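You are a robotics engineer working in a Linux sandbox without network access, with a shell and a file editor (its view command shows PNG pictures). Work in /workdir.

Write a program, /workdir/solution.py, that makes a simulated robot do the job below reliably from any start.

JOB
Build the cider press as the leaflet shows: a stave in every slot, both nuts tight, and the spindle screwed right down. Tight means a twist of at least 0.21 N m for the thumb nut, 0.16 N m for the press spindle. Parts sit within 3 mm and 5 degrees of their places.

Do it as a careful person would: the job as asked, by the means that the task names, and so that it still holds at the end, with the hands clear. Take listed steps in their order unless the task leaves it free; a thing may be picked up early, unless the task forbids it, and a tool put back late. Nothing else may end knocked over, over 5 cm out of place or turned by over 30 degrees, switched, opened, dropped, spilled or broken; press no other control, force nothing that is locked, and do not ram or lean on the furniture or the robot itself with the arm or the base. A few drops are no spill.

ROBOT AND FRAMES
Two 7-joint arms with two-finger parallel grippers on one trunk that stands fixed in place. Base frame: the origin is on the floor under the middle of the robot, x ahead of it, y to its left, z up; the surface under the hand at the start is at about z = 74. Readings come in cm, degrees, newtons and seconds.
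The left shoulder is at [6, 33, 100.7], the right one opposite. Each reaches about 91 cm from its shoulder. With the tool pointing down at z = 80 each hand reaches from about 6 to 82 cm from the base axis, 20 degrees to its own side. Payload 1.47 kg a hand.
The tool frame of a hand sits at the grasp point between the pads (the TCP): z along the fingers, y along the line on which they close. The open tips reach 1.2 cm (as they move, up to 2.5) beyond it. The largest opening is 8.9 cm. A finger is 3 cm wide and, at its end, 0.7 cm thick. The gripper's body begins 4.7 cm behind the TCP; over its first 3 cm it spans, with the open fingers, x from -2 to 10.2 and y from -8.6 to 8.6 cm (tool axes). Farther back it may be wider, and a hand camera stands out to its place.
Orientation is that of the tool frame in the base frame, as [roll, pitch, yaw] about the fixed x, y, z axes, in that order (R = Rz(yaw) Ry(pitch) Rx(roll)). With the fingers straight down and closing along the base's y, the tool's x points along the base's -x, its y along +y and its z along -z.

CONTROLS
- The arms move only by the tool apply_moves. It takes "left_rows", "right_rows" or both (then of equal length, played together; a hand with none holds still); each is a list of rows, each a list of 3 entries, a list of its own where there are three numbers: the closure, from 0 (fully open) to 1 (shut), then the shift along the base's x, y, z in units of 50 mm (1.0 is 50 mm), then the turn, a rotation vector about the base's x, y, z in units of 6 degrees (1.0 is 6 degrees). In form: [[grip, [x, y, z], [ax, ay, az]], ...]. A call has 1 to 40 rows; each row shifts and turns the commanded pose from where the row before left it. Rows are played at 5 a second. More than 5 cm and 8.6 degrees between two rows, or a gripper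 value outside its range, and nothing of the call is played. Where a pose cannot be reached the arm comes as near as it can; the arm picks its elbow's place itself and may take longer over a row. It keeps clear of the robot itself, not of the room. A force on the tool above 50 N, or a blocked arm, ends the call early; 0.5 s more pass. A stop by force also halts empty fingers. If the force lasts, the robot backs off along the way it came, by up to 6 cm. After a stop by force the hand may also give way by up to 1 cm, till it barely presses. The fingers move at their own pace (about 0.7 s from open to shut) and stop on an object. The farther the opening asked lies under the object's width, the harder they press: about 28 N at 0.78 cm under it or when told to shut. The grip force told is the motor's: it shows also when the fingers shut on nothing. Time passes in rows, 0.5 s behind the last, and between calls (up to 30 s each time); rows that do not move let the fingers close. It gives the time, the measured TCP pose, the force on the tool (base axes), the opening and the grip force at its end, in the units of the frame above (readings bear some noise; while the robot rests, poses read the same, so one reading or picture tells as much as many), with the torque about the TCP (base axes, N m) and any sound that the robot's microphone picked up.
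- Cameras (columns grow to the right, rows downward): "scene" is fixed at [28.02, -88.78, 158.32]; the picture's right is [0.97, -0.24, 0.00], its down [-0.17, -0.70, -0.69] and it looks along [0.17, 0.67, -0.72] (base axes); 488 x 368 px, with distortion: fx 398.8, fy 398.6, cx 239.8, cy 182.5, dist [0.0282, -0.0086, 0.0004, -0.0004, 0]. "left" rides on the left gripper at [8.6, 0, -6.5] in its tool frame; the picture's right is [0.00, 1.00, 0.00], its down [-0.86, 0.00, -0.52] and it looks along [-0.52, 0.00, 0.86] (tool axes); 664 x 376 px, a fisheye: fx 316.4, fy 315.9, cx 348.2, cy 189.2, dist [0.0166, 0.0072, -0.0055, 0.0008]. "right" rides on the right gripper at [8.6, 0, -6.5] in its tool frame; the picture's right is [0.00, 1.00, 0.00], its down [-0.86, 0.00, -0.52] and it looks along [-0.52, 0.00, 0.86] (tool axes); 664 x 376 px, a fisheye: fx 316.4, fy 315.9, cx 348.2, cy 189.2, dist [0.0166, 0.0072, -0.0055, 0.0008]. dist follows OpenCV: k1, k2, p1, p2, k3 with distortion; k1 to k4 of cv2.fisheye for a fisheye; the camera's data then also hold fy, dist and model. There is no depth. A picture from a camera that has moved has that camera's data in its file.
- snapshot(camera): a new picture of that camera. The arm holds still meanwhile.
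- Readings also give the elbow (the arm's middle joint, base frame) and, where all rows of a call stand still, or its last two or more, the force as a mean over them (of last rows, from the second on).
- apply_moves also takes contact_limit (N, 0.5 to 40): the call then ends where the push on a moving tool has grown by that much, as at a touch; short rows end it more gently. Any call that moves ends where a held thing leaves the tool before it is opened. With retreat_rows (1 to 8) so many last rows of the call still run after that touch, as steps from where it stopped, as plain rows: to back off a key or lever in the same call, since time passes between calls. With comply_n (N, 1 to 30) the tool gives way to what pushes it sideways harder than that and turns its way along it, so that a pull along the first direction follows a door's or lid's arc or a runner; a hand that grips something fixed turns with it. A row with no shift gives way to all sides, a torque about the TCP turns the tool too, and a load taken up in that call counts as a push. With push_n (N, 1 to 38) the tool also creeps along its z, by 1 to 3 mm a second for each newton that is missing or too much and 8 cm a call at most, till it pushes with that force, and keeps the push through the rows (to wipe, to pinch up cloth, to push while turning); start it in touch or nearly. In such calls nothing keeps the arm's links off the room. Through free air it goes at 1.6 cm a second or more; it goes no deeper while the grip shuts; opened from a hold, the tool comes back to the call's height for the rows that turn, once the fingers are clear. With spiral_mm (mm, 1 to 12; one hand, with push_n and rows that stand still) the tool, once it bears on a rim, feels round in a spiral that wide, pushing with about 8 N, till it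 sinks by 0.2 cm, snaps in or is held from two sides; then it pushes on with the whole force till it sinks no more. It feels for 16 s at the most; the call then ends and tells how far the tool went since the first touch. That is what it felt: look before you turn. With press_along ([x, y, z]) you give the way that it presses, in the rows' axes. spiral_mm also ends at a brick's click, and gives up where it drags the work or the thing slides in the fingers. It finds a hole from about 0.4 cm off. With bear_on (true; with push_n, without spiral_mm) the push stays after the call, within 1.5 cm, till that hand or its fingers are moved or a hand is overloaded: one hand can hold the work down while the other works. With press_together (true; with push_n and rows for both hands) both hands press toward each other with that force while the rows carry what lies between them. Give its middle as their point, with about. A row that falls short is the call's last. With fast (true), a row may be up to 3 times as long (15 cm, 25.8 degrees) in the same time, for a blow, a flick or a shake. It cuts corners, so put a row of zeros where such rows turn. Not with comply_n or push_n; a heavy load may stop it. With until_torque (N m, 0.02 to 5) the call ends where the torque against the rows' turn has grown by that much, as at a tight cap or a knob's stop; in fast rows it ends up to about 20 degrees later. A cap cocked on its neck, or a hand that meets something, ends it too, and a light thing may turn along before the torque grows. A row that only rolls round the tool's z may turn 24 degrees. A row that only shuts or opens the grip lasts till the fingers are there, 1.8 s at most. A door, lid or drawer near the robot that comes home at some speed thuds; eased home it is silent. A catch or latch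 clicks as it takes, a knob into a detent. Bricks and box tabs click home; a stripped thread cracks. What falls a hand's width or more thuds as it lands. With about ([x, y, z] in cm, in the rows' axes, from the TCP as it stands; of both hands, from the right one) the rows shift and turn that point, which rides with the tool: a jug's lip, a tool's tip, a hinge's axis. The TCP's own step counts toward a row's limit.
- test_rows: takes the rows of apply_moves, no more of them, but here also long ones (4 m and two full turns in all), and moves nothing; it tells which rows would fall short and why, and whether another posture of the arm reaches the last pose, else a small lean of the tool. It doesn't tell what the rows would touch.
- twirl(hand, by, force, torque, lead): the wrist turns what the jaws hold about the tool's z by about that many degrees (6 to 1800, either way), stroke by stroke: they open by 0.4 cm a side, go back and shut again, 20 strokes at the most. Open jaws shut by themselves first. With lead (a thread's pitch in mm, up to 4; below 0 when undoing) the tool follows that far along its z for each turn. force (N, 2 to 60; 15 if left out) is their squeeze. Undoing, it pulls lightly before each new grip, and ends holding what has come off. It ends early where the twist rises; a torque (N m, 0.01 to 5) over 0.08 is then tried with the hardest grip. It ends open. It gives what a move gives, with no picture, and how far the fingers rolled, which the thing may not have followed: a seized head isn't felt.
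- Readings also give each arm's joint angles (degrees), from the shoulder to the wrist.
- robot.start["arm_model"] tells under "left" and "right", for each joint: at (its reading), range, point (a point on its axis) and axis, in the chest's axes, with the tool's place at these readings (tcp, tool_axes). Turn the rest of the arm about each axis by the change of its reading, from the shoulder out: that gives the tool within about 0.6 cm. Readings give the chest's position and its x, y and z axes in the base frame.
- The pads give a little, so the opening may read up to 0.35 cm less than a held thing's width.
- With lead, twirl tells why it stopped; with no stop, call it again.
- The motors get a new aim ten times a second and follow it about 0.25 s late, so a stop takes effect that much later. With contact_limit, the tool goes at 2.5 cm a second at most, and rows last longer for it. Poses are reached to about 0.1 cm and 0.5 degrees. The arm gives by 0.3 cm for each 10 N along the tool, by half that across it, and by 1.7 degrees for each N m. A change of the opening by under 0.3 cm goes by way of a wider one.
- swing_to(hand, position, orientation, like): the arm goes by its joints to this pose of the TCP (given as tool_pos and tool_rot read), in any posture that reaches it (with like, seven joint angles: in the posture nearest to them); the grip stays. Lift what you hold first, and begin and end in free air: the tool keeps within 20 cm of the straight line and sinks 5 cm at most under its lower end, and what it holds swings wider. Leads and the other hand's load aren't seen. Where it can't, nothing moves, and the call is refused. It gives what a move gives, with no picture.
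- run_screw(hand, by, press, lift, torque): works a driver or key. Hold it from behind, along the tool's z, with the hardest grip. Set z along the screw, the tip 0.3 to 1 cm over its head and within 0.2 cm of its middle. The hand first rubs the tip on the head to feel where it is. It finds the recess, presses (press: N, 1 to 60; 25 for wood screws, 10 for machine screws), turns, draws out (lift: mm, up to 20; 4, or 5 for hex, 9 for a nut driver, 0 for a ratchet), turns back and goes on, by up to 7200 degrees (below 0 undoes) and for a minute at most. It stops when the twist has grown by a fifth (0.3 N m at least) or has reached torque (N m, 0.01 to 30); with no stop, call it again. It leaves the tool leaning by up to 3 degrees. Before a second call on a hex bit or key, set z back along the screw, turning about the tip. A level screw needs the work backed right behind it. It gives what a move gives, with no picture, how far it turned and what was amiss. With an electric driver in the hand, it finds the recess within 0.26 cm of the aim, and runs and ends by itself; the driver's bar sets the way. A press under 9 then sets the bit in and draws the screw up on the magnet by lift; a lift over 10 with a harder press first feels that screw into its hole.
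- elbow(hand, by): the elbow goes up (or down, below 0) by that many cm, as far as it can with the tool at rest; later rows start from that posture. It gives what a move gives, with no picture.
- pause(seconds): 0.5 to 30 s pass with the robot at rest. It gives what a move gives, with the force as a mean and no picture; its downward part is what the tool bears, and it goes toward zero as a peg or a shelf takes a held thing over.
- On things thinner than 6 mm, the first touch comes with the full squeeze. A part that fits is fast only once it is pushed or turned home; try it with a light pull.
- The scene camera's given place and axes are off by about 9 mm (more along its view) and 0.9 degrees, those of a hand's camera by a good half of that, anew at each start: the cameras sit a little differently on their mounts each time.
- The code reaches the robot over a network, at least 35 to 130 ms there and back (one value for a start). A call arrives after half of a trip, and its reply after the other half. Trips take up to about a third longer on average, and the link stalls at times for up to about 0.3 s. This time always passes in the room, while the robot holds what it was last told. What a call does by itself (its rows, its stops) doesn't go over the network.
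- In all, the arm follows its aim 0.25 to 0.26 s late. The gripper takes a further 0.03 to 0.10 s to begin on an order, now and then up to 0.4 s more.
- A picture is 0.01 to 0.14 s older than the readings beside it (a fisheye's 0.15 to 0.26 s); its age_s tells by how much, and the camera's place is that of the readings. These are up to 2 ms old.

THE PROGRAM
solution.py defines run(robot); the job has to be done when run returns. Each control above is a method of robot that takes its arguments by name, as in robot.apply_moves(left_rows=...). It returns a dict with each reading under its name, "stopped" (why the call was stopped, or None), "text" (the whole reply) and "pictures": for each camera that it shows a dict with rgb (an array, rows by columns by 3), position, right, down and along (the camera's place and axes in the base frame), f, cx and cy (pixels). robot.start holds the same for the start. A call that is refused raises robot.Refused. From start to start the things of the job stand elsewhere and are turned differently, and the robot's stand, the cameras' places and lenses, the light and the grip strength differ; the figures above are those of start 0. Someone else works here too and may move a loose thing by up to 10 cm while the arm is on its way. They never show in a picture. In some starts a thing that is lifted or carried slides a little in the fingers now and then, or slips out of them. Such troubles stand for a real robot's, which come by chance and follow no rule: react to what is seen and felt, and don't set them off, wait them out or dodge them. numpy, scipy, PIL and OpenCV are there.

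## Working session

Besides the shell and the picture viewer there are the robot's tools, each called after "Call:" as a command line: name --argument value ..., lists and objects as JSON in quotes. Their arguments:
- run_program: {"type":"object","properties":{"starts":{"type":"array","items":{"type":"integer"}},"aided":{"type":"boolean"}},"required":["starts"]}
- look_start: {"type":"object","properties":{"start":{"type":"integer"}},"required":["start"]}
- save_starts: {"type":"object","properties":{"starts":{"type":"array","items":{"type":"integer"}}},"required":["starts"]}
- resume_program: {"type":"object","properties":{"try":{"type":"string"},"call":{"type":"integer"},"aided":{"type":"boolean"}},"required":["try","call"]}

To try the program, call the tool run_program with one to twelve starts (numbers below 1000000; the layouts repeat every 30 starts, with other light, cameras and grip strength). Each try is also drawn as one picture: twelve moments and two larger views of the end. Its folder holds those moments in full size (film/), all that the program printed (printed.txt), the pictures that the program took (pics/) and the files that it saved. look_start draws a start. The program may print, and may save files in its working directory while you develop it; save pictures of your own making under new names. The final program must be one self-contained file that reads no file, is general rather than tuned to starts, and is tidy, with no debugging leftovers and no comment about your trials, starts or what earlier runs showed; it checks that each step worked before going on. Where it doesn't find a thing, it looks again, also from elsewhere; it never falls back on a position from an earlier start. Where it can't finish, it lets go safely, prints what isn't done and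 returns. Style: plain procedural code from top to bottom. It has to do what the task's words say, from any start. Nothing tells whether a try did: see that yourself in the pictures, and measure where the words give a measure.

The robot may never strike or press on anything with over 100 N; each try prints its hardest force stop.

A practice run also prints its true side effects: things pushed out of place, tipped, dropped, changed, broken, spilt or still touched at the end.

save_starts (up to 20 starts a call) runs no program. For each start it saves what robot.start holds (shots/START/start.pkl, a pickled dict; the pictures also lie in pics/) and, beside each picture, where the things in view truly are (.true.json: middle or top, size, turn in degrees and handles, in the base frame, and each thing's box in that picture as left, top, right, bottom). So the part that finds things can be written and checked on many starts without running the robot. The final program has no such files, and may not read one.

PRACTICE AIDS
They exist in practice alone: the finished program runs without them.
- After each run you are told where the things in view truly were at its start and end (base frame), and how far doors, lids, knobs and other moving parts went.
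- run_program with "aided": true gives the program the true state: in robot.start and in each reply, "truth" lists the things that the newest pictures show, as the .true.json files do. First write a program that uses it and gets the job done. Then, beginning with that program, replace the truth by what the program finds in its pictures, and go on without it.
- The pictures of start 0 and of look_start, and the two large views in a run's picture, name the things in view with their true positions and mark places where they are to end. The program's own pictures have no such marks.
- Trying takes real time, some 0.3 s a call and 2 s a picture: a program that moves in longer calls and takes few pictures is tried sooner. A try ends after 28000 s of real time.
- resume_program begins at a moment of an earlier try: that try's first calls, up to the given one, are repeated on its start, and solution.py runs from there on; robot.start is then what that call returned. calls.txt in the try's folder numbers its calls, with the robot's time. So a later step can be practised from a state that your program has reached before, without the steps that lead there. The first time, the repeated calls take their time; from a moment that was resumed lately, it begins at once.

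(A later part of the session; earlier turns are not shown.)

Call:
run_program --starts '[400,401,402,403,404,405,406,407,408,409,410,411]'

```text
start 400: the program ran to its end; ended at 2033 s after 917 calls; force stops 0; side effects: none; picture: runs/037_start400/film.png
truly, at the start (base frame, cm): oak stave middle [56.6, 35.1, 79.8], turned -117.0 degrees; oak stave middle [54.8, 31.5, 79.8], turned -117.0 degrees; oak stave middle [53.0, 27.9, 79.8], turned -117.0 degrees; oak stave middle [61.8, 32.5, 79.8], turned -117.0 degrees; oak stave middle [60.0, 28.9, 79.8], turned -117.0 degrees; oak stave middle [58.2, 25.3, 79.8], turned -117.0 degrees; oak stave middle [52.7, -8.7, 79.8], turned -114.0 degrees; oak stave middle [51.0, -12.3, 79.8], turned -114.0 degrees; oak stave middle [49.4, -16.0, 79.8], turned -114.0 degrees; oak stave middle [58.0, -11.0, 79.8], turned -114.0 degrees; oak stave middle [56.4, -14.7, 79.8], turned -114.0 degrees; oak stave middle [54.8, -18.3, 79.8], turned -114.0 degrees; pressing plate middle [79.2, 9.6, 77.0], turned 106.0 degrees; spacer block middle [80.4, -3.5, 75.5], turned -155.0 degrees; iron thrust block middle [61.8, -31.7, 75.6], turned 149.0 degrees; basket hoop middle [78.3, 26.5, 75.0], turned 93.0 degrees
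truly, at the end (base frame, cm): oak stave middle [58.3, 8.0, 81.8], turned 60.0 degrees; oak stave middle [63.5, 11.0, 81.8], turned 180.0 degrees; oak stave middle [66.5, 10.2, 81.8], turned 150.0 degrees; oak stave middle [60.5, 10.2, 81.8], turned 30.0 degrees; oak stave middle [68.7, 8.0, 81.8], turned 120.0 degrees; oak stave middle [69.5, 5.0, 81.8], turned -90.0 degrees; oak stave middle [68.7, 2.0, 81.8], turned -120.0 degrees; oak stave middle [66.5, -0.2, 81.8], turned -150.0 degrees; oak stave middle [60.5, -0.2, 81.8], turned -30.0 degrees; oak stave middle [57.5, 5.0, 81.8], turned 90.0 degrees; oak stave middle [58.3, 2.0, 81.8], turned 120.0 degrees; oak stave middle [63.5, -1.0, 81.8], turned 180.0 degrees; pressing plate middle [63.7, 5.0, 81.8], turned 79.0 degrees; spacer block middle [63.7, 5.0, 81.7], turned 158.0 degrees; iron thrust block middle [63.7, 4.9, 84.8], turned 180.0 degrees; basket hoop middle [63.6, 5.0, 86.5], turned 123.0 degrees
Trying again, as the stave has slipped out of the fingers.
Trying again, as the stave has slipped out of the fingers.
Trying again, as the fingers touched something on their way down to the beam.
Trying again, as the fingers touched something on their way down to the beam.
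Trying again, as the beam has slipped out of the fingers.
Trying again, as the nut has slipped out of the fingers.
Trying again, as the nut has slipped out of the fingers.
The press is built.

start 401: the program ran to its end; ended at 1507 s after 613 calls; force stops 0; side effects: none; picture: runs/037_start401/film.png
truly, at the start (base frame, cm): oak stave middle [38.2, 35.8, 79.8], turned -95.0 degrees; oak stave middle [37.8, 31.8, 79.8], turned -95.0 degrees; oak stave middle [37.5, 27.8, 79.8], turned -95.0 degrees; oak stave middle [43.9, 35.3, 79.8], turned -95.0 degrees; oak stave middle [43.6, 31.4, 79.8], turned -95.0 degrees; oak stave middle [43.3, 27.4, 79.8], turned -95.0 degrees; oak stave middle [34.9, -10.5, 79.8], turned -91.0 degrees; oak stave middle [34.8, -14.5, 79.8], turned -91.0 degrees; oak stave middle [34.8, -18.5, 79.8], turned -91.0 degrees; oak stave middle [40.7, -10.6, 79.8], turned -91.0 degrees; oak stave middle [40.6, -14.6, 79.8], turned -91.0 degrees; oak stave middle [40.6, -18.5, 79.8], turned -91.0 degrees; pressing plate middle [39.1, 0.1, 77.0], turned -18.0 degrees; spacer block middle [55.6, -34.7, 75.5], turned 90.0 degrees; iron thrust block middle [42.3, -34.6, 75.6], turned -96.0 degrees; basket hoop middle [65.2, 29.6, 75.0], turned -79.0 degrees
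truly, at the end (base frame, cm): oak stave middle [47.5, 5.0, 81.8], turned 90.0 degrees; oak stave middle [48.3, 8.0, 81.8], turned 60.0 degrees; oak stave middle [53.5, 11.0, 81.8], turned 180.0 degrees; oak stave middle [56.5, 10.2, 81.8], turned 150.0 degrees; oak stave middle [58.7, 8.0, 81.8], turned -60.0 degrees; oak stave middle [56.5, -0.2, 81.8], turned 30.0 degrees; oak stave middle [53.5, -1.0, 81.8], turned 0.0 degrees; oak stave middle [48.3, 2.0, 81.8], turned -60.0 degrees; oak stave middle [59.5, 5.0, 81.8], turned -90.0 degrees; oak stave middle [58.7, 2.0, 81.8], turned -120.0 degrees; oak stave middle [50.5, -0.3, 81.8], turned -30.0 degrees; pressing plate middle [53.4, 4.9, 81.8], turned -2.0 degrees; spacer block middle [53.4, 4.9, 81.7], turned 136.0 degrees; iron thrust block middle [53.5, 4.9, 84.8], turned -50.0 degrees; basket hoop middle [53.6, 5.0, 86.6], turned -109.0 degrees; cross beam middle [53.5, 5.0, 90.3], turned -90.0 degrees
The press is built.

start 402: the program ran to its end; ended at 1583 s after 649 calls; force stops 0; side effects: none; picture: runs/037_start402/film.png
truly, at the start (base frame, cm): oak stave middle [35.5, 12.3, 79.8], turned -113.0 degrees; oak stave middle [34.0, 8.6, 79.8], turned -113.0 degrees; oak stave middle [32.5, 4.9, 79.8], turned -113.0 degrees; oak stave middle [40.9, 10.0, 79.8], turned -113.0 degrees; oak stave middle [39.4, 6.3, 79.8], turned -113.0 degrees; oak stave middle [37.8, 2.6, 79.8], turned -113.0 degrees; oak stave middle [36.4, -32.1, 79.8], turned -93.0 degrees; oak stave middle [36.2, -36.1, 79.8], turned -93.0 degrees; oak stave middle [35.9, -40.1, 79.8], turned -93.0 degrees; oak stave middle [42.2, -32.4, 79.8], turned -93.0 degrees; oak stave middle [41.9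, -36.4, 79.8], turned -93.0 degrees; oak stave middle [41.7, -40.4, 79.8], turned -93.0 degrees; pressing plate middle [55.1, -26.0, 77.0], turned 16.0 degrees; spacer block middle [34.8, -13.8, 75.5], turned -52.0 degrees; iron thrust block middle [46.7, -47.0, 75.6], turned -72.0 degrees; basket hoop middle [64.7, 11.9, 75.0], turned -157.0 degrees
truly, at the end (base frame, cm): oak stave middle [48.5, -4.0, 81.8], turned 180.0 degrees; oak stave middle [48.5, -16.0, 81.8], turned 180.0 degrees; oak stave middle [51.5, -4.9, 81.8], turned 150.0 degrees; oak stave middle [53.7, -7.0, 81.8], turned 120.0 degrees; oak stave middle [53.7, -13.0, 81.8], turned -120.0 degrees; oak stave middle [54.5, -10.0, 81.8], turned -90.0 degrees; oak stave middle [43.3, -7.0, 81.8], turned 60.0 degrees; oak stave middle [42.5, -10.0, 81.8], turned 90.0 degrees; oak stave middle [43.3, -13.0, 81.8], turned 120.0 degrees; oak stave middle [51.5, -15.2, 81.8], turned -150.0 degrees; oak stave middle [45.5, -15.2, 81.8], turned 150.0 degrees; oak stave middle [45.5, -4.8, 81.8], turned 30.0 degrees; pressing plate middle [48.5, -9.9, 81.8], turned 32.0 degrees; spacer block middle [48.6, -10.0, 81.7], turned -52.0 degrees; iron thrust block middle [48.6, -9.9, 84.8], turned -27.0 degrees; basket hoop middle [48.7, -10.1, 86.6], turned 166.0 degrees
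Trying again, as the hoop is not where it was.
The press is built.

start 403: the program ran to its end; ended at 1518 s after 627 calls; force stops 0; side effects: none; picture: runs/037_start403/film.png
truly, at the start (base frame, cm): oak stave middle [38.6, 5.2, 79.8], turned -81.0 degrees; oak stave middle [39.2, 1.3, 79.8], turned -81.0 degrees; oak stave middle [39.8, -2.7, 79.8], turned -81.0 degrees; oak stave middle [44.3, 6.1, 79.8], turned -81.0 degrees; oak stave middle [44.9, 2.2, 79.8], turned -81.0 degrees; oak stave middle [45.5, -1.8, 79.8], turned -81.0 degrees; oak stave middle [49.0, -34.6, 79.8], turned -93.0 degrees; oak stave middle [48.8, -38.6, 79.8], turned -93.0 degrees; oak stave middle [48.6, -42.6, 79.8], turned -93.0 degrees; oak stave middle [54.8, -34.9, 79.8], turned -93.0 degrees; oak stave middle [54.6, -38.9, 79.8], turned -93.0 degrees; oak stave middle [54.4, -42.9, 79.8], turned -93.0 degrees; pressing plate middle [65.8, -31.7, 77.0], turned 101.0 degrees; spacer block middle [39.1, -28.2, 75.5], turned 44.0 degrees; iron thrust block middle [35.4, -49.5, 75.6], turned -9.0 degrees; basket hoop middle [64.7, 0.7, 75.0], turned 15.0 degrees
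truly, at the end (base frame, cm): oak stave middle [50.5, -9.8, 81.8], turned -150.0 degrees; oak stave middle [53.5, -21.0, 81.8], turned 180.0 degrees; oak stave middle [58.7, -12.0, 81.8], turned 120.0 degrees; oak stave middle [56.5, -9.8, 81.8], turned 150.0 degrees; oak stave middle [59.5, -15.0, 81.8], turned -90.0 degrees; oak stave middle [53.5, -9.0, 81.8], turned 0.0 degrees; oak stave middle [56.5, -20.2, 81.8], turned 30.0 degrees; oak stave middle [50.5, -20.2, 81.8], turned 150.0 degrees; oak stave middle [48.3, -18.0, 81.8], turned 120.0 degrees; oak stave middle [58.7, -18.1, 81.8], turned 60.0 degrees; oak stave middle [48.3, -12.0, 81.8], turned -120.0 degrees; oak stave middle [47.5, -15.0, 81.8], turned 90.0 degrees; pressing plate middle [53.5, -15.0, 81.8], turned 116.0 degrees; spacer block middle [53.5, -15.0, 81.7], turned 13.0 degrees; iron thrust block middle [53.5, -14.9, 84.8], turned -9.0 degrees; basket hoop middle [53.6, -15.0, 86.5], turned 16.0 degrees
The press is built.

start 404: the program ran to its end; ended at 1766 s after 729 calls; force stops 0; side effects: none; picture: runs/037_start404/film.png
truly, at the start (base frame, cm): oak stave middle [46.9, 24.9, 79.8], turned -95.0 degrees; oak stave middle [46.5, 20.9, 79.8], turned -95.0 degrees; oak stave middle [46.2, 16.9, 79.8], turned -95.0 degrees; oak stave middle [52.6, 24.4, 79.8], turned -95.0 degrees; oak stave middle [52.3, 20.4, 79.8], turned -95.0 degrees; oak stave middle [52.0, 16.4, 79.8], turned -95.0 degrees; oak stave middle [45.8, -19.7, 79.8], turned -82.0 degrees; oak stave middle [46.4, -23.7, 79.8], turned -82.0 degrees; oak stave middle [47.0, -27.6, 79.8], turned -82.0 degrees; oak stave middle [51.6, -18.9, 79.8], turned -82.0 degrees; oak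 stave middle [52.1, -22.8, 79.8], turned -82.0 degrees; oak stave middle [52.7, -26.8, 79.8], turned -82.0 degrees; pressing plate middle [66.8, -17.7, 77.0], turned -145.0 degrees; spacer block middle [64.5, -32.7, 75.5], turned -101.0 degrees; iron thrust block middle [65.7, -42.6, 75.6], turned 44.0 degrees; basket hoop middle [67.1, 21.1, 75.0], turned 103.0 degrees
truly, at the end (base frame, cm): oak stave middle [53.3, 2.9, 81.8], turned -120.0 degrees; oak stave middle [58.5, 6.0, 81.8], turned 180.0 degrees; oak stave middle [61.5, 5.2, 81.8], turned -30.0 degrees; oak stave middle [55.5, 5.2, 81.8], turned -150.0 degrees; oak stave middle [64.5, 0.0, 81.8], turned -90.0 degrees; oak stave middle [63.7, 3.0, 81.8], turned -60.0 degrees; oak stave middle [58.5, -6.0, 81.8], turned 0.0 degrees; oak stave middle [55.5, -5.2, 81.8], turned -30.0 degrees; oak stave middle [52.5, 0.0, 81.8], turned 90.0 degrees; oak stave middle [63.7, -3.0, 81.8], turned -120.0 degrees; oak stave middle [61.5, -5.2, 81.8], turned -150.0 degrees; oak stave middle [53.3, -3.0, 81.8], turned 120.0 degrees; pressing plate middle [58.5, 0.0, 81.8], turned -152.0 degrees; spacer block middle [58.6, 0.0, 81.7], turned -38.0 degrees; iron thrust block middle [58.6, 0.0, 84.8], turned 90.0 degrees; basket hoop middle [58.6, 0.1, 86.5], turned 72.0 degrees
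Trying again, as the plate is not where it was.
Trying again, as the stave has slipped out of the fingers.
The press is built.

start 405: the program ran to its end; ended at 1509 s after 623 calls; force stops 0; side effects: none; picture: runs/037_start405/film.png
truly, at the start (base frame, cm): oak stave middle [35.3, 3.3, 79.8], turned -62.0 degrees; oak stave middle [37.2, -0.2, 79.8], turned -62.0 degrees; oak stave middle [39.1, -3.7, 79.8], turned -62.0 degrees; oak stave middle [40.4, 6.1, 79.8], turned -62.0 degrees; oak stave middle [42.3, 2.6, 79.8], turned -62.0 degrees; oak stave middle [44.2, -1.0, 79.8], turned -62.0 degrees; oak stave middle [44.4, -35.5, 79.8], turned -106.0 degrees; oak stave middle [43.3, -39.3, 79.8], turned -106.0 degrees; oak stave middle [42.1, -43.2, 79.8], turned -106.0 degrees; oak stave middle [49.9, -37.1, 79.8], turned -106.0 degrees; oak stave middle [48.8, -40.9, 79.8], turned -106.0 degrees; oak stave middle [47.7, -44.8, 79.8], turned -106.0 degrees; pressing plate middle [68.1, -26.6, 77.0], turned 0.0 degrees; spacer block middle [42.0, -24.8, 75.5], turned -45.0 degrees; iron thrust block middle [34.7, -45.6, 75.6], turned 83.0 degrees; basket hoop middle [62.7, 4.5, 75.0], turned -155.0 degrees
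truly, at the end (base frame, cm): oak stave middle [48.3, -12.0, 81.8], turned -120.0 degrees; oak stave middle [53.5, -9.0, 81.8], turned -180.0 degrees; oak stave middle [58.7, -12.0, 81.8], turned 120.0 degrees; oak stave middle [50.5, -9.8, 81.8], turned -150.0 degrees; oak stave middle [56.5, -9.8, 81.8], turned 150.0 degrees; oak stave middle [59.5, -15.0, 81.8], turned -90.0 degrees; oak stave middle [58.7, -18.0, 81.8], turned -120.0 degrees; oak stave middle [53.5, -21.0, 81.8], turned 0.0 degrees; oak stave middle [48.3, -18.1, 81.8], turned -60.0 degrees; oak stave middle [56.5, -20.2, 81.8], turned 30.0 degrees; oak stave middle [50.5, -20.2, 81.8], turned -30.0 degrees; oak stave middle [47.5, -15.0, 81.8], turned -90.0 degrees; pressing plate middle [53.5, -15.0, 81.8], turned 16.0 degrees; spacer block middle [53.5, -15.1, 81.7], turned -43.0 degrees; iron thrust block middle [53.5, -15.0, 84.8], turned -157.0 degrees; basket hoop middle [53.5, -15.0, 86.5], turned -154.0 degrees
The press is built.

start 406: the program ran to its end; ended at 1681 s after 692 calls; force stops 0; side effects: none; picture: runs/037_start406/film.png
truly, at the start (base frame, cm): oak stave middle [35.9, 20.9, 79.8], turned -116.0 degrees; oak stave middle [34.2, 17.3, 79.8], turned -116.0 degrees; oak stave middle [32.4, 13.7, 79.8], turned -116.0 degrees; oak stave middle [41.1, 18.4, 79.8], turned -116.0 degrees; oak stave middle [39.4, 14.7, 79.8], turned -116.0 degrees; oak stave middle [37.7, 11.1, 79.8], turned -116.0 degrees; oak stave middle [33.6, -23.2, 79.8], turned -84.0 degrees; oak stave middle [34.1, -27.2, 79.8], turned -84.0 degrees; oak stave middle [34.5, -31.2, 79.8], turned -84.0 degrees; oak stave middle [39.4, -22.6, 79.8], turned -84.0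 degrees; oak stave middle [39.8, -26.6, 79.8], turned -84.0 degrees; oak stave middle [40.3, -30.5, 79.8], turned -84.0 degrees; pressing plate middle [49.9, -18.9, 77.0], turned 90.0 degrees; spacer block middle [67.6, -22.0, 75.5], turned 89.0 degrees; iron thrust block middle [36.1, -50.8, 75.6], turned -120.0 degrees; basket hoop middle [57.9, 20.0, 75.0], turned -72.0 degrees
truly, at the end (base frame, cm): oak stave middle [45.5, 5.2, 81.8], turned 30.0 degrees; oak stave middle [48.5, 6.0, 81.8], turned -180.0 degrees; oak stave middle [51.5, 5.2, 81.8], turned 150.0 degrees; oak stave middle [53.7, 3.0, 81.8], turned 120.0 degrees; oak stave middle [53.7, -3.0, 81.8], turned -120.0 degrees; oak stave middle [54.5, 0.0, 81.8], turned -90.0 degrees; oak stave middle [48.5, -6.0, 81.8], turned 0.0 degrees; oak stave middle [43.3, 3.0, 81.8], turned -120.0 degrees; oak stave middle [42.5, 0.0, 81.8], turned 90.0 degrees; oak stave middle [51.5, -5.2, 81.8], turned -150.0 degrees; oak stave middle [45.5, -5.2, 81.8], turned -30.0 degrees; oak stave middle [43.3, -3.0, 81.8], turned 120.0 degrees; pressing plate middle [48.5, 0.1, 81.8], turned 104.0 degrees; iron thrust block middle [48.6, 0.1, 84.8], turned -59.0 degrees; basket hoop middle [48.6, 0.0, 86.5], turned -101.0 degrees; cross beam middle [48.5, 0.0, 90.3], turned -90.0 degrees
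Trying again, as the plate has slipped out of the fingers.
Trying again, as the nut has slipped out of the fingers.
The press is built.

start 407: the program ran to its end; ended at 1025 s after 565 calls; force stops 0; side effects: none; picture: runs/037_start407/film.png
truly, at the start (base frame, cm): oak stave middle [45.5, 13.0, 79.8], turned -92.0 degrees; oak stave middle [45.3, 9.0, 79.8], turned -92.0 degrees; oak stave middle [45.1, 5.0, 79.8], turned -92.0 degrees; oak stave middle [51.3, 12.7, 79.8], turned -92.0 degrees; oak stave middle [51.1, 8.7, 79.8], turned -92.0 degrees; oak stave middle [50.9, 4.7, 79.8], turned -92.0 degrees; oak stave middle [36.0, -29.4, 79.8], turned -58.0 degrees; oak stave middle [38.1, -32.8, 79.8], turned -58.0 degrees; oak stave middle [40.3, -36.2, 79.8], turned -58.0 degrees; oak stave middle [40.9, -26.3, 79.8], turned -58.0 degrees; oak stave middle [43.1, -29.7, 79.8], turned -58.0 degrees; oak stave middle [45.2, -33.1, 79.8], turned -58.0 degrees; pressing plate middle [74.0, -38.9, 77.0], turned 20.0 degrees; spacer block middle [80.2, -51.5, 75.5], turned -26.0 degrees; iron thrust block middle [53.2, -61.9, 75.6], turned -79.0 degrees; basket hoop middle [65.0, 4.7, 75.0], turned 24.0 degrees
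truly, at the end (base frame, cm): oak stave middle [45.5, 13.0, 79.8], turned -92.0 degrees; oak stave middle [45.3, 9.0, 79.8], turned -92.0 degrees; oak stave middle [45.1, 5.0, 79.8], turned -92.0 degrees; oak stave middle [51.3, 12.7, 79.8], turned -92.0 degrees; oak stave middle [51.1, 8.7, 79.8], turned -92.0 degrees; oak stave middle [50.9, 4.7, 79.8], turned -92.0 degrees; oak stave middle [36.0, -29.4, 79.8], turned -58.0 degrees; oak stave middle [38.1, -32.8, 79.8], turned -58.0 degrees; oak stave middle [40.3, -36.2, 79.8], turned -58.0 degrees; oak stave middle [40.9, -26.3, 79.8], turned -58.0 degrees; oak stave middle [43.1, -29.7, 79.8], turned -58.0 degrees; oak stave middle [45.2, -33.1, 79.8], turned -58.0 degrees; pressing plate middle [57.2, -15.3, 81.1], turned 133.0 degrees; spacer block middle [80.2, -51.5, 75.5], turned -26.0 degrees; iron thrust block middle [53.2, -61.9, 75.6], turned -79.0 degrees; basket hoop middle [65.0, 4.7, 75.0], turned 24.0 degrees
Trying again, as the plate has slipped out of the fingers.
Stopping, as the plate is not in its place after many tries. Not done: plate, spacer, thrust block, staves, hoop, beam, nuts, spindle.

start 408: the program ran to its end; ended at 1648 s after 682 calls; force stops 0; side effects: none; picture: runs/037_start408/film.png
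truly, at the start (base frame, cm): oak stave middle [32.8, 22.4, 79.8], turned -73.0 degrees; oak stave middle [34.0, 18.6, 79.8], turned -73.0 degrees; oak stave middle [35.2, 14.8, 79.8], turned -73.0 degrees; oak stave middle [38.3, 24.1, 79.8], turned -73.0 degrees; oak stave middle [39.5, 20.3, 79.8], turned -73.0 degrees; oak stave middle [40.7, 16.5, 79.8], turned -73.0 degrees; oak stave middle [27.8, -25.6, 79.8], turned -78.0 degrees; oak stave middle [28.6, -29.5, 79.8], turned -78.0 degrees; oak stave middle [29.4, -33.5, 79.8], turned -78.0 degrees; oak stave middle [33.5, -24.5, 79.8], turned -78.0 degrees; oak stave middle [34.3, -28.4, 79.8], turned -78.0 degrees; oak stave middle [35.1, -32.3, 79.8], turned -78.0 degrees; pressing plate middle [27.3, -4.7, 77.1], turned -106.0 degrees; spacer block middle [47.6, -30.3, 75.5], turned -33.0 degrees; iron thrust block middle [53.3, -18.7, 75.6], turned 155.0 degrees; basket hoop middle [55.8, 20.6, 75.0], turned -83.0 degrees
truly, at the end (base frame, cm): oak stave middle [43.5, -11.0, 81.8], turned 180.0 degrees; oak stave middle [46.5, 0.2, 81.8], turned 150.0 degrees; oak stave middle [48.7, -2.0, 81.8], turned 120.0 degrees; oak stave middle [46.5, -10.2, 81.8], turned -150.0 degrees; oak stave middle [48.7, -8.0, 81.8], turned -120.0 degrees; oak stave middle [49.5, -5.0, 81.8], turned -90.0 degrees; oak stave middle [40.5, 0.2, 81.8], turned -150.0 degrees; oak stave middle [40.5, -10.2, 81.8], turned 150.0 degrees; oak stave middle [37.5, -5.0, 81.8], turned -90.0 degrees; oak stave middle [43.5, 1.0, 81.8], turned 0.0 degrees; oak stave middle [38.3, -2.0, 81.8], turned -120.0 degrees; oak stave middle [38.3, -8.0, 81.8], turned -60.0 degrees; pressing plate middle [43.5, -5.0, 81.8], turned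 -87.0 degrees; spacer block middle [43.5, -5.0, 81.7], turned 8.0 degrees; iron thrust block middle [43.6, -5.0, 84.8], turned -175.0 degrees; basket hoop middle [43.5, -5.0, 86.5], turned -114.0 degrees
The press is built.

start 409: the program ran to its end; ended at 1674 s after 669 calls; force stops 0; side effects: none; picture: runs/037_start409/film.png
truly, at the start (base frame, cm): oak stave middle [50.7, 29.8, 79.8], turned -125.0 degrees; oak stave middle [48.4, 26.5, 79.8], turned -125.0 degrees; oak stave middle [46.1, 23.3, 79.8], turned -125.0 degrees; oak stave middle [55.4, 26.5, 79.8], turned -125.0 degrees; oak stave middle [53.1, 23.2, 79.8], turned -125.0 degrees; oak stave middle [50.8, 19.9, 79.8], turned -125.0 degrees; oak stave middle [50.9, -18.9, 79.8], turned -74.0 degrees; oak stave middle [52.0, -22.8, 79.8], turned -74.0 degrees; oak stave middle [53.1, -26.6, 79.8], turned -74.0 degrees; oak stave middle [56.5, -17.3, 79.8], turned -74.0 degrees; oak stave middle [57.6, -21.2, 79.8], turned -74.0 degrees; oak stave middle [58.7, -25.0, 79.8], turned -74.0 degrees; pressing plate middle [71.7, -16.6, 77.0], turned -92.0 degrees; spacer block middle [48.2, -2.5, 75.5], turned -147.0 degrees; iron thrust block middle [64.1, -33.8, 75.6], turned -29.0 degrees; basket hoop middle [73.3, 30.5, 75.0], turned 13.0 degrees
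truly, at the end (base frame, cm): oak stave middle [60.5, 10.2, 81.8], turned 30.0 degrees; oak stave middle [66.5, 10.2, 81.8], turned 150.0 degrees; oak stave middle [63.5, 11.0, 81.8], turned -180.0 degrees; oak stave middle [69.5, 5.0, 81.8], turned -90.0 degrees; oak stave middle [68.7, 8.0, 81.8], turned 120.0 degrees; oak stave middle [68.7, 2.0, 81.8], turned -120.0 degrees; oak stave middle [63.5, -1.0, 81.8], turned 0.0 degrees; oak stave middle [58.3, 2.0, 81.8], turned 120.0 degrees; oak stave middle [57.5, 5.0, 81.8], turned 90.0 degrees; oak stave middle [66.5, -0.2, 81.8], turned -150.0 degrees; oak stave middle [60.5, -0.2, 81.8], turned 150.0 degrees; oak stave middle [58.3, 8.0, 81.8], turned 60.0 degrees; pressing plate middle [63.6, 5.1, 81.8], turned -77.0 degrees; spacer block middle [63.6, 5.1, 81.7], turned -140.0 degrees; iron thrust block middle [63.6, 5.1, 84.8], turned 1.0 degrees; basket hoop middle [63.5, 4.9, 86.5], turned -16.0 degrees
Trying again, as the stave did not meet its seat.
The press is built.

start 410: the program ran to its end; ended at 1570 s after 654 calls; force stops 0; side effects: none; picture: runs/037_start410/film.png
truly, at the start (base frame, cm): oak stave middle [54.3, 22.6, 79.8], turned -93.0 degrees; oak stave middle [54.1, 18.6, 79.8], turned -93.0 degrees; oak stave middle [53.9, 14.6, 79.8], turned -93.0 degrees; oak stave middle [60.1, 22.3, 79.8], turned -93.0 degrees; oak stave middle [59.9, 18.3, 79.8], turned -93.0 degrees; oak stave middle [59.7, 14.3, 79.8], turned -93.0 degrees; oak stave middle [53.0, -28.7, 79.8], turned -85.0 degrees; oak stave middle [53.4, -32.7, 79.8], turned -85.0 degrees; oak stave middle [53.7, -36.6, 79.8], turned -85.0 degrees; oak stave middle [58.8, -28.1,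 79.8], turned -85.0 degrees; oak stave middle [59.1, -32.1, 79.8], turned -85.0 degrees; oak stave middle [59.5, -36.1, 79.8], turned -85.0 degrees; pressing plate middle [79.1, -14.1, 77.0], turned -92.0 degrees; spacer block middle [44.8, -27.4, 75.5], turned -53.0 degrees; iron thrust block middle [88.2, -46.0, 75.6], turned -74.0 degrees; basket hoop middle [76.7, 13.8, 75.0], turned -86.0 degrees
truly, at the end (base frame, cm): oak stave middle [58.3, -2.0, 81.8], turned -120.0 degrees; oak stave middle [60.5, 0.2, 81.8], turned -150.0 degrees; oak stave middle [68.7, -8.0, 81.8], turned -120.0 degrees; oak stave middle [63.5, 1.0, 81.8], turned 0.0 degrees; oak stave middle [68.7, -2.0, 81.8], turned -60.0 degrees; oak stave middle [66.5, 0.2, 81.8], turned -30.0 degrees; oak stave middle [63.5, -11.0, 81.8], turned 0.0 degrees; oak stave middle [60.5, -10.2, 81.8], turned 150.0 degrees; oak stave middle [57.5, -5.0, 81.8], turned 90.0 degrees; oak stave middle [69.5, -5.0, 81.8], turned 90.0 degrees; oak stave middle [66.5, -10.2, 81.8], turned 30.0 degrees; oak stave middle [58.3, -8.0, 81.8], turned 120.0 degrees; pressing plate middle [63.7, -5.0, 81.8], turned -77.0 degrees; spacer block middle [63.8, -5.0, 81.7], turned -52.0 degrees; iron thrust block middle [63.7, -4.9, 84.8], turned -74.0 degrees; basket hoop middle [63.5, -5.0, 86.5], turned -56.0 degrees
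The press is built.

start 411: the program ran to its end; ended at 1532 s after 634 calls; force stops 0; side effects: none; picture: runs/037_start411/film.png
truly, at the start (base frame, cm): oak stave middle [37.4, 24.7, 79.8], turned -108.0 degrees; oak stave middle [36.2, 20.9, 79.8], turned -108.0 degrees; oak stave middle [35.0, 17.1, 79.8], turned -108.0 degrees; oak stave middle [42.9, 22.9, 79.8], turned -108.0 degrees; oak stave middle [41.7, 19.1, 79.8], turned -108.0 degrees; oak stave middle [40.5, 15.3, 79.8], turned -108.0 degrees; oak stave middle [41.8, -17.5, 79.8], turned -110.0 degrees; oak stave middle [40.5, -21.3, 79.8], turned -110.0 degrees; oak stave middle [39.1, -25.0, 79.8], turned -110.0 degrees; oak stave middle [47.3, -19.5, 79.8], turned -110.0 degrees; oak stave middle [45.9, -23.3, 79.8], turned -110.0 degrees; oak stave middle [44.6, -27.0, 79.8], turned -110.0 degrees; pressing plate middle [33.7, -3.5, 77.1], turned -146.0 degrees; spacer block middle [28.9, -16.5, 75.5], turned -71.0 degrees; iron thrust block middle [49.0, -41.8, 75.6], turned -29.0 degrees; basket hoop middle [56.4, 21.8, 75.0], turned -109.0 degrees
truly, at the end (base frame, cm): oak stave middle [43.3, -3.0, 81.8], turned -60.0 degrees; oak stave middle [48.5, -6.0, 81.8], turned -180.0 degrees; oak stave middle [51.5, 5.2, 81.8], turned 150.0 degrees; oak stave middle [48.5, 6.0, 81.8], turned -180.0 degrees; oak stave middle [53.7, 3.0, 81.8], turned 120.0 degrees; oak stave middle [54.5, 0.0, 81.8], turned -90.0 degrees; oak stave middle [53.7, -3.0, 81.8], turned -120.0 degrees; oak stave middle [45.5, -5.2, 81.8], turned -30.0 degrees; oak stave middle [43.3, 3.0, 81.8], turned -120.0 degrees; oak stave middle [42.5, 0.0, 81.8], turned 90.0 degrees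; oak stave middle [51.5, -5.2, 81.8], turned -150.0 degrees; pressing plate middle [48.4, 0.0, 81.8], turned -146.0 degrees; spacer block middle [48.5, 0.0, 81.7], turned -40.0 degrees; iron thrust block middle [48.5, 0.0, 84.8], turned 31.0 degrees; basket hoop middle [48.6, 0.1, 86.5], turned -139.0 degrees; cross beam middle [48.6, -0.1, 90.3], turned 90.0 degrees
The press is built.
```

```bash
cd /workdir; ls runs/037_start407/pics | wc -l; ls runs/037_start407/pics | sed -n '18,50p' | tr '\n' ' '; sed -n '66,140p' runs/037_start407/calls.txt | awk '{printf "%s:%s:%s ", $1,$2,substr($4,1,5)}'; for k in plate spacer 'thrust block' hoop beam; do echo; echo $k; cat runs/03[1-6]_*/log.txt | grep "check $k" | sed 's/.*\[\(.*\)\]$/\1/' | awk '{printf "%.2f\n", sqrt($1*$1+$2*$2)}' | sort -n | tr '\n' ' '; done
```

```text
286
034_right.png 037_right.json 037_right.png 041_right.json 041_right.png 047_right.json 047_right.png 050_right.json 050_right.png 054_right.json 054_right.png 058_right.json 058_right.png 061_right.json 061_right.png 071_left.json 071_left.png 074_left.json 074_left.png 078_left.json 078_left.png 081_left.json 081_left.png 085_left.json 085_left.png 096_right.json 096_right.png 099_right.json 099_right.png 110_right.json 110_right.png 113_right.json 113_right.png 66:129.3:apply 67:130.7:apply 68:130.8:snaps 69:136.6:apply 70:143.6:apply 71:145.1:apply 72:146.5:swing 73:148.1:apply 74:151.7:apply 75:153.1:apply 76:153.2:snaps 77:156.2:apply 78:158.2:apply 79:158.4:snaps 80:160.0:apply 81:161.3:apply 82:164.8:apply 83:165.7:apply 84:166.9:apply 85:168.3:apply 86:172.1:apply 87:173.5:apply 88:173.6:snaps 89:176.0:apply 90:177.4:apply 91:177.6:snaps 92:180.0:apply 93:181.4:apply 94:181.5:snaps 95:183.9:apply 96:185.3:apply 97:185.4:snaps 98:187.9:apply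 99:189.3:apply 100:189.4:snaps 101:194.1:apply 102:194.9:apply 103:195.9:apply 104:197.3:apply 105:197.4:snaps 106:199.9:apply 107:201.3:apply 108:201.4:snaps 109:203.8:apply 110:205.2:apply 111:205.3:snaps 112:207.8:apply 113:209.2:apply 114:209.2:snaps 115:211.7:apply 116:213.1:apply 117:213.2:snaps 118:220.7:apply 119:224.5:apply 120:225.9:apply 121:228.9:apply 122:232.8:apply 123:236.8:apply 124:238.6:apply 125:239.8:apply 126:240.8:apply 127:244.6:apply 128:246.1:apply 129:246.2:snaps 130:248.6:apply 131:250.0:apply 132:250.1:snaps 133:252.5:apply 134:253.9:apply 135:254.0:snaps 136:256.4:apply 137:257.9:apply 138:257.9:snaps 139:260.4:apply 140:261.8:apply 
plate
0.01 0.02 0.02 0.02 0.03 0.03 0.03 0.04 0.04 0.04 0.04 0.04 0.05 0.05 0.05 0.06 0.06 0.06 0.06 0.06 0.07 0.07 0.07 0.08 0.08 0.08 0.08 0.08 0.09 0.09 0.09 0.09 0.09 0.09 0.09 0.10 0.11 0.11 0.12 0.12 0.12 0.12 0.15 0.16 0.16 0.16 0.16 0.17 0.18 0.18 0.19 0.19 0.19 
spacer
0.02 0.02 0.02 0.02 0.03 0.03 0.04 0.04 0.05 0.06 0.06 0.06 0.06 0.07 0.07 0.07 0.07 0.07 0.08 0.08 0.08 0.09 0.09 0.09 0.09 0.09 0.09 0.10 0.10 0.10 0.10 0.10 0.10 0.11 0.11 0.12 0.12 0.12 0.13 0.13 0.14 0.14 0.17 0.19 
thrust block
0.01 0.02 0.02 0.02 0.03 0.03 0.04 0.04 0.04 0.04 0.04 0.05 0.05 0.05 0.05 0.05 0.05 0.05 0.06 0.06 0.06 0.06 0.07 0.07 0.08 0.09 0.10 0.10 0.10 0.10 0.11 0.11 0.11 0.12 0.12 
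hoop
0.04 0.04 0.05 0.07 0.08 0.08 0.08 0.09 0.09 0.10 0.11 0.11 0.11 0.12 0.12 0.12 0.14 0.14 0.15 0.16 0.16 0.16 0.19 
beam
0.02 0.03 0.04 0.05 0.05 0.06 0.06 0.06 0.06 0.06 0.07 0.07 0.07 0.07 0.08 0.08 0.09 0.09 0.10 0.11 0.12 0.12 0.12 0.30 
```

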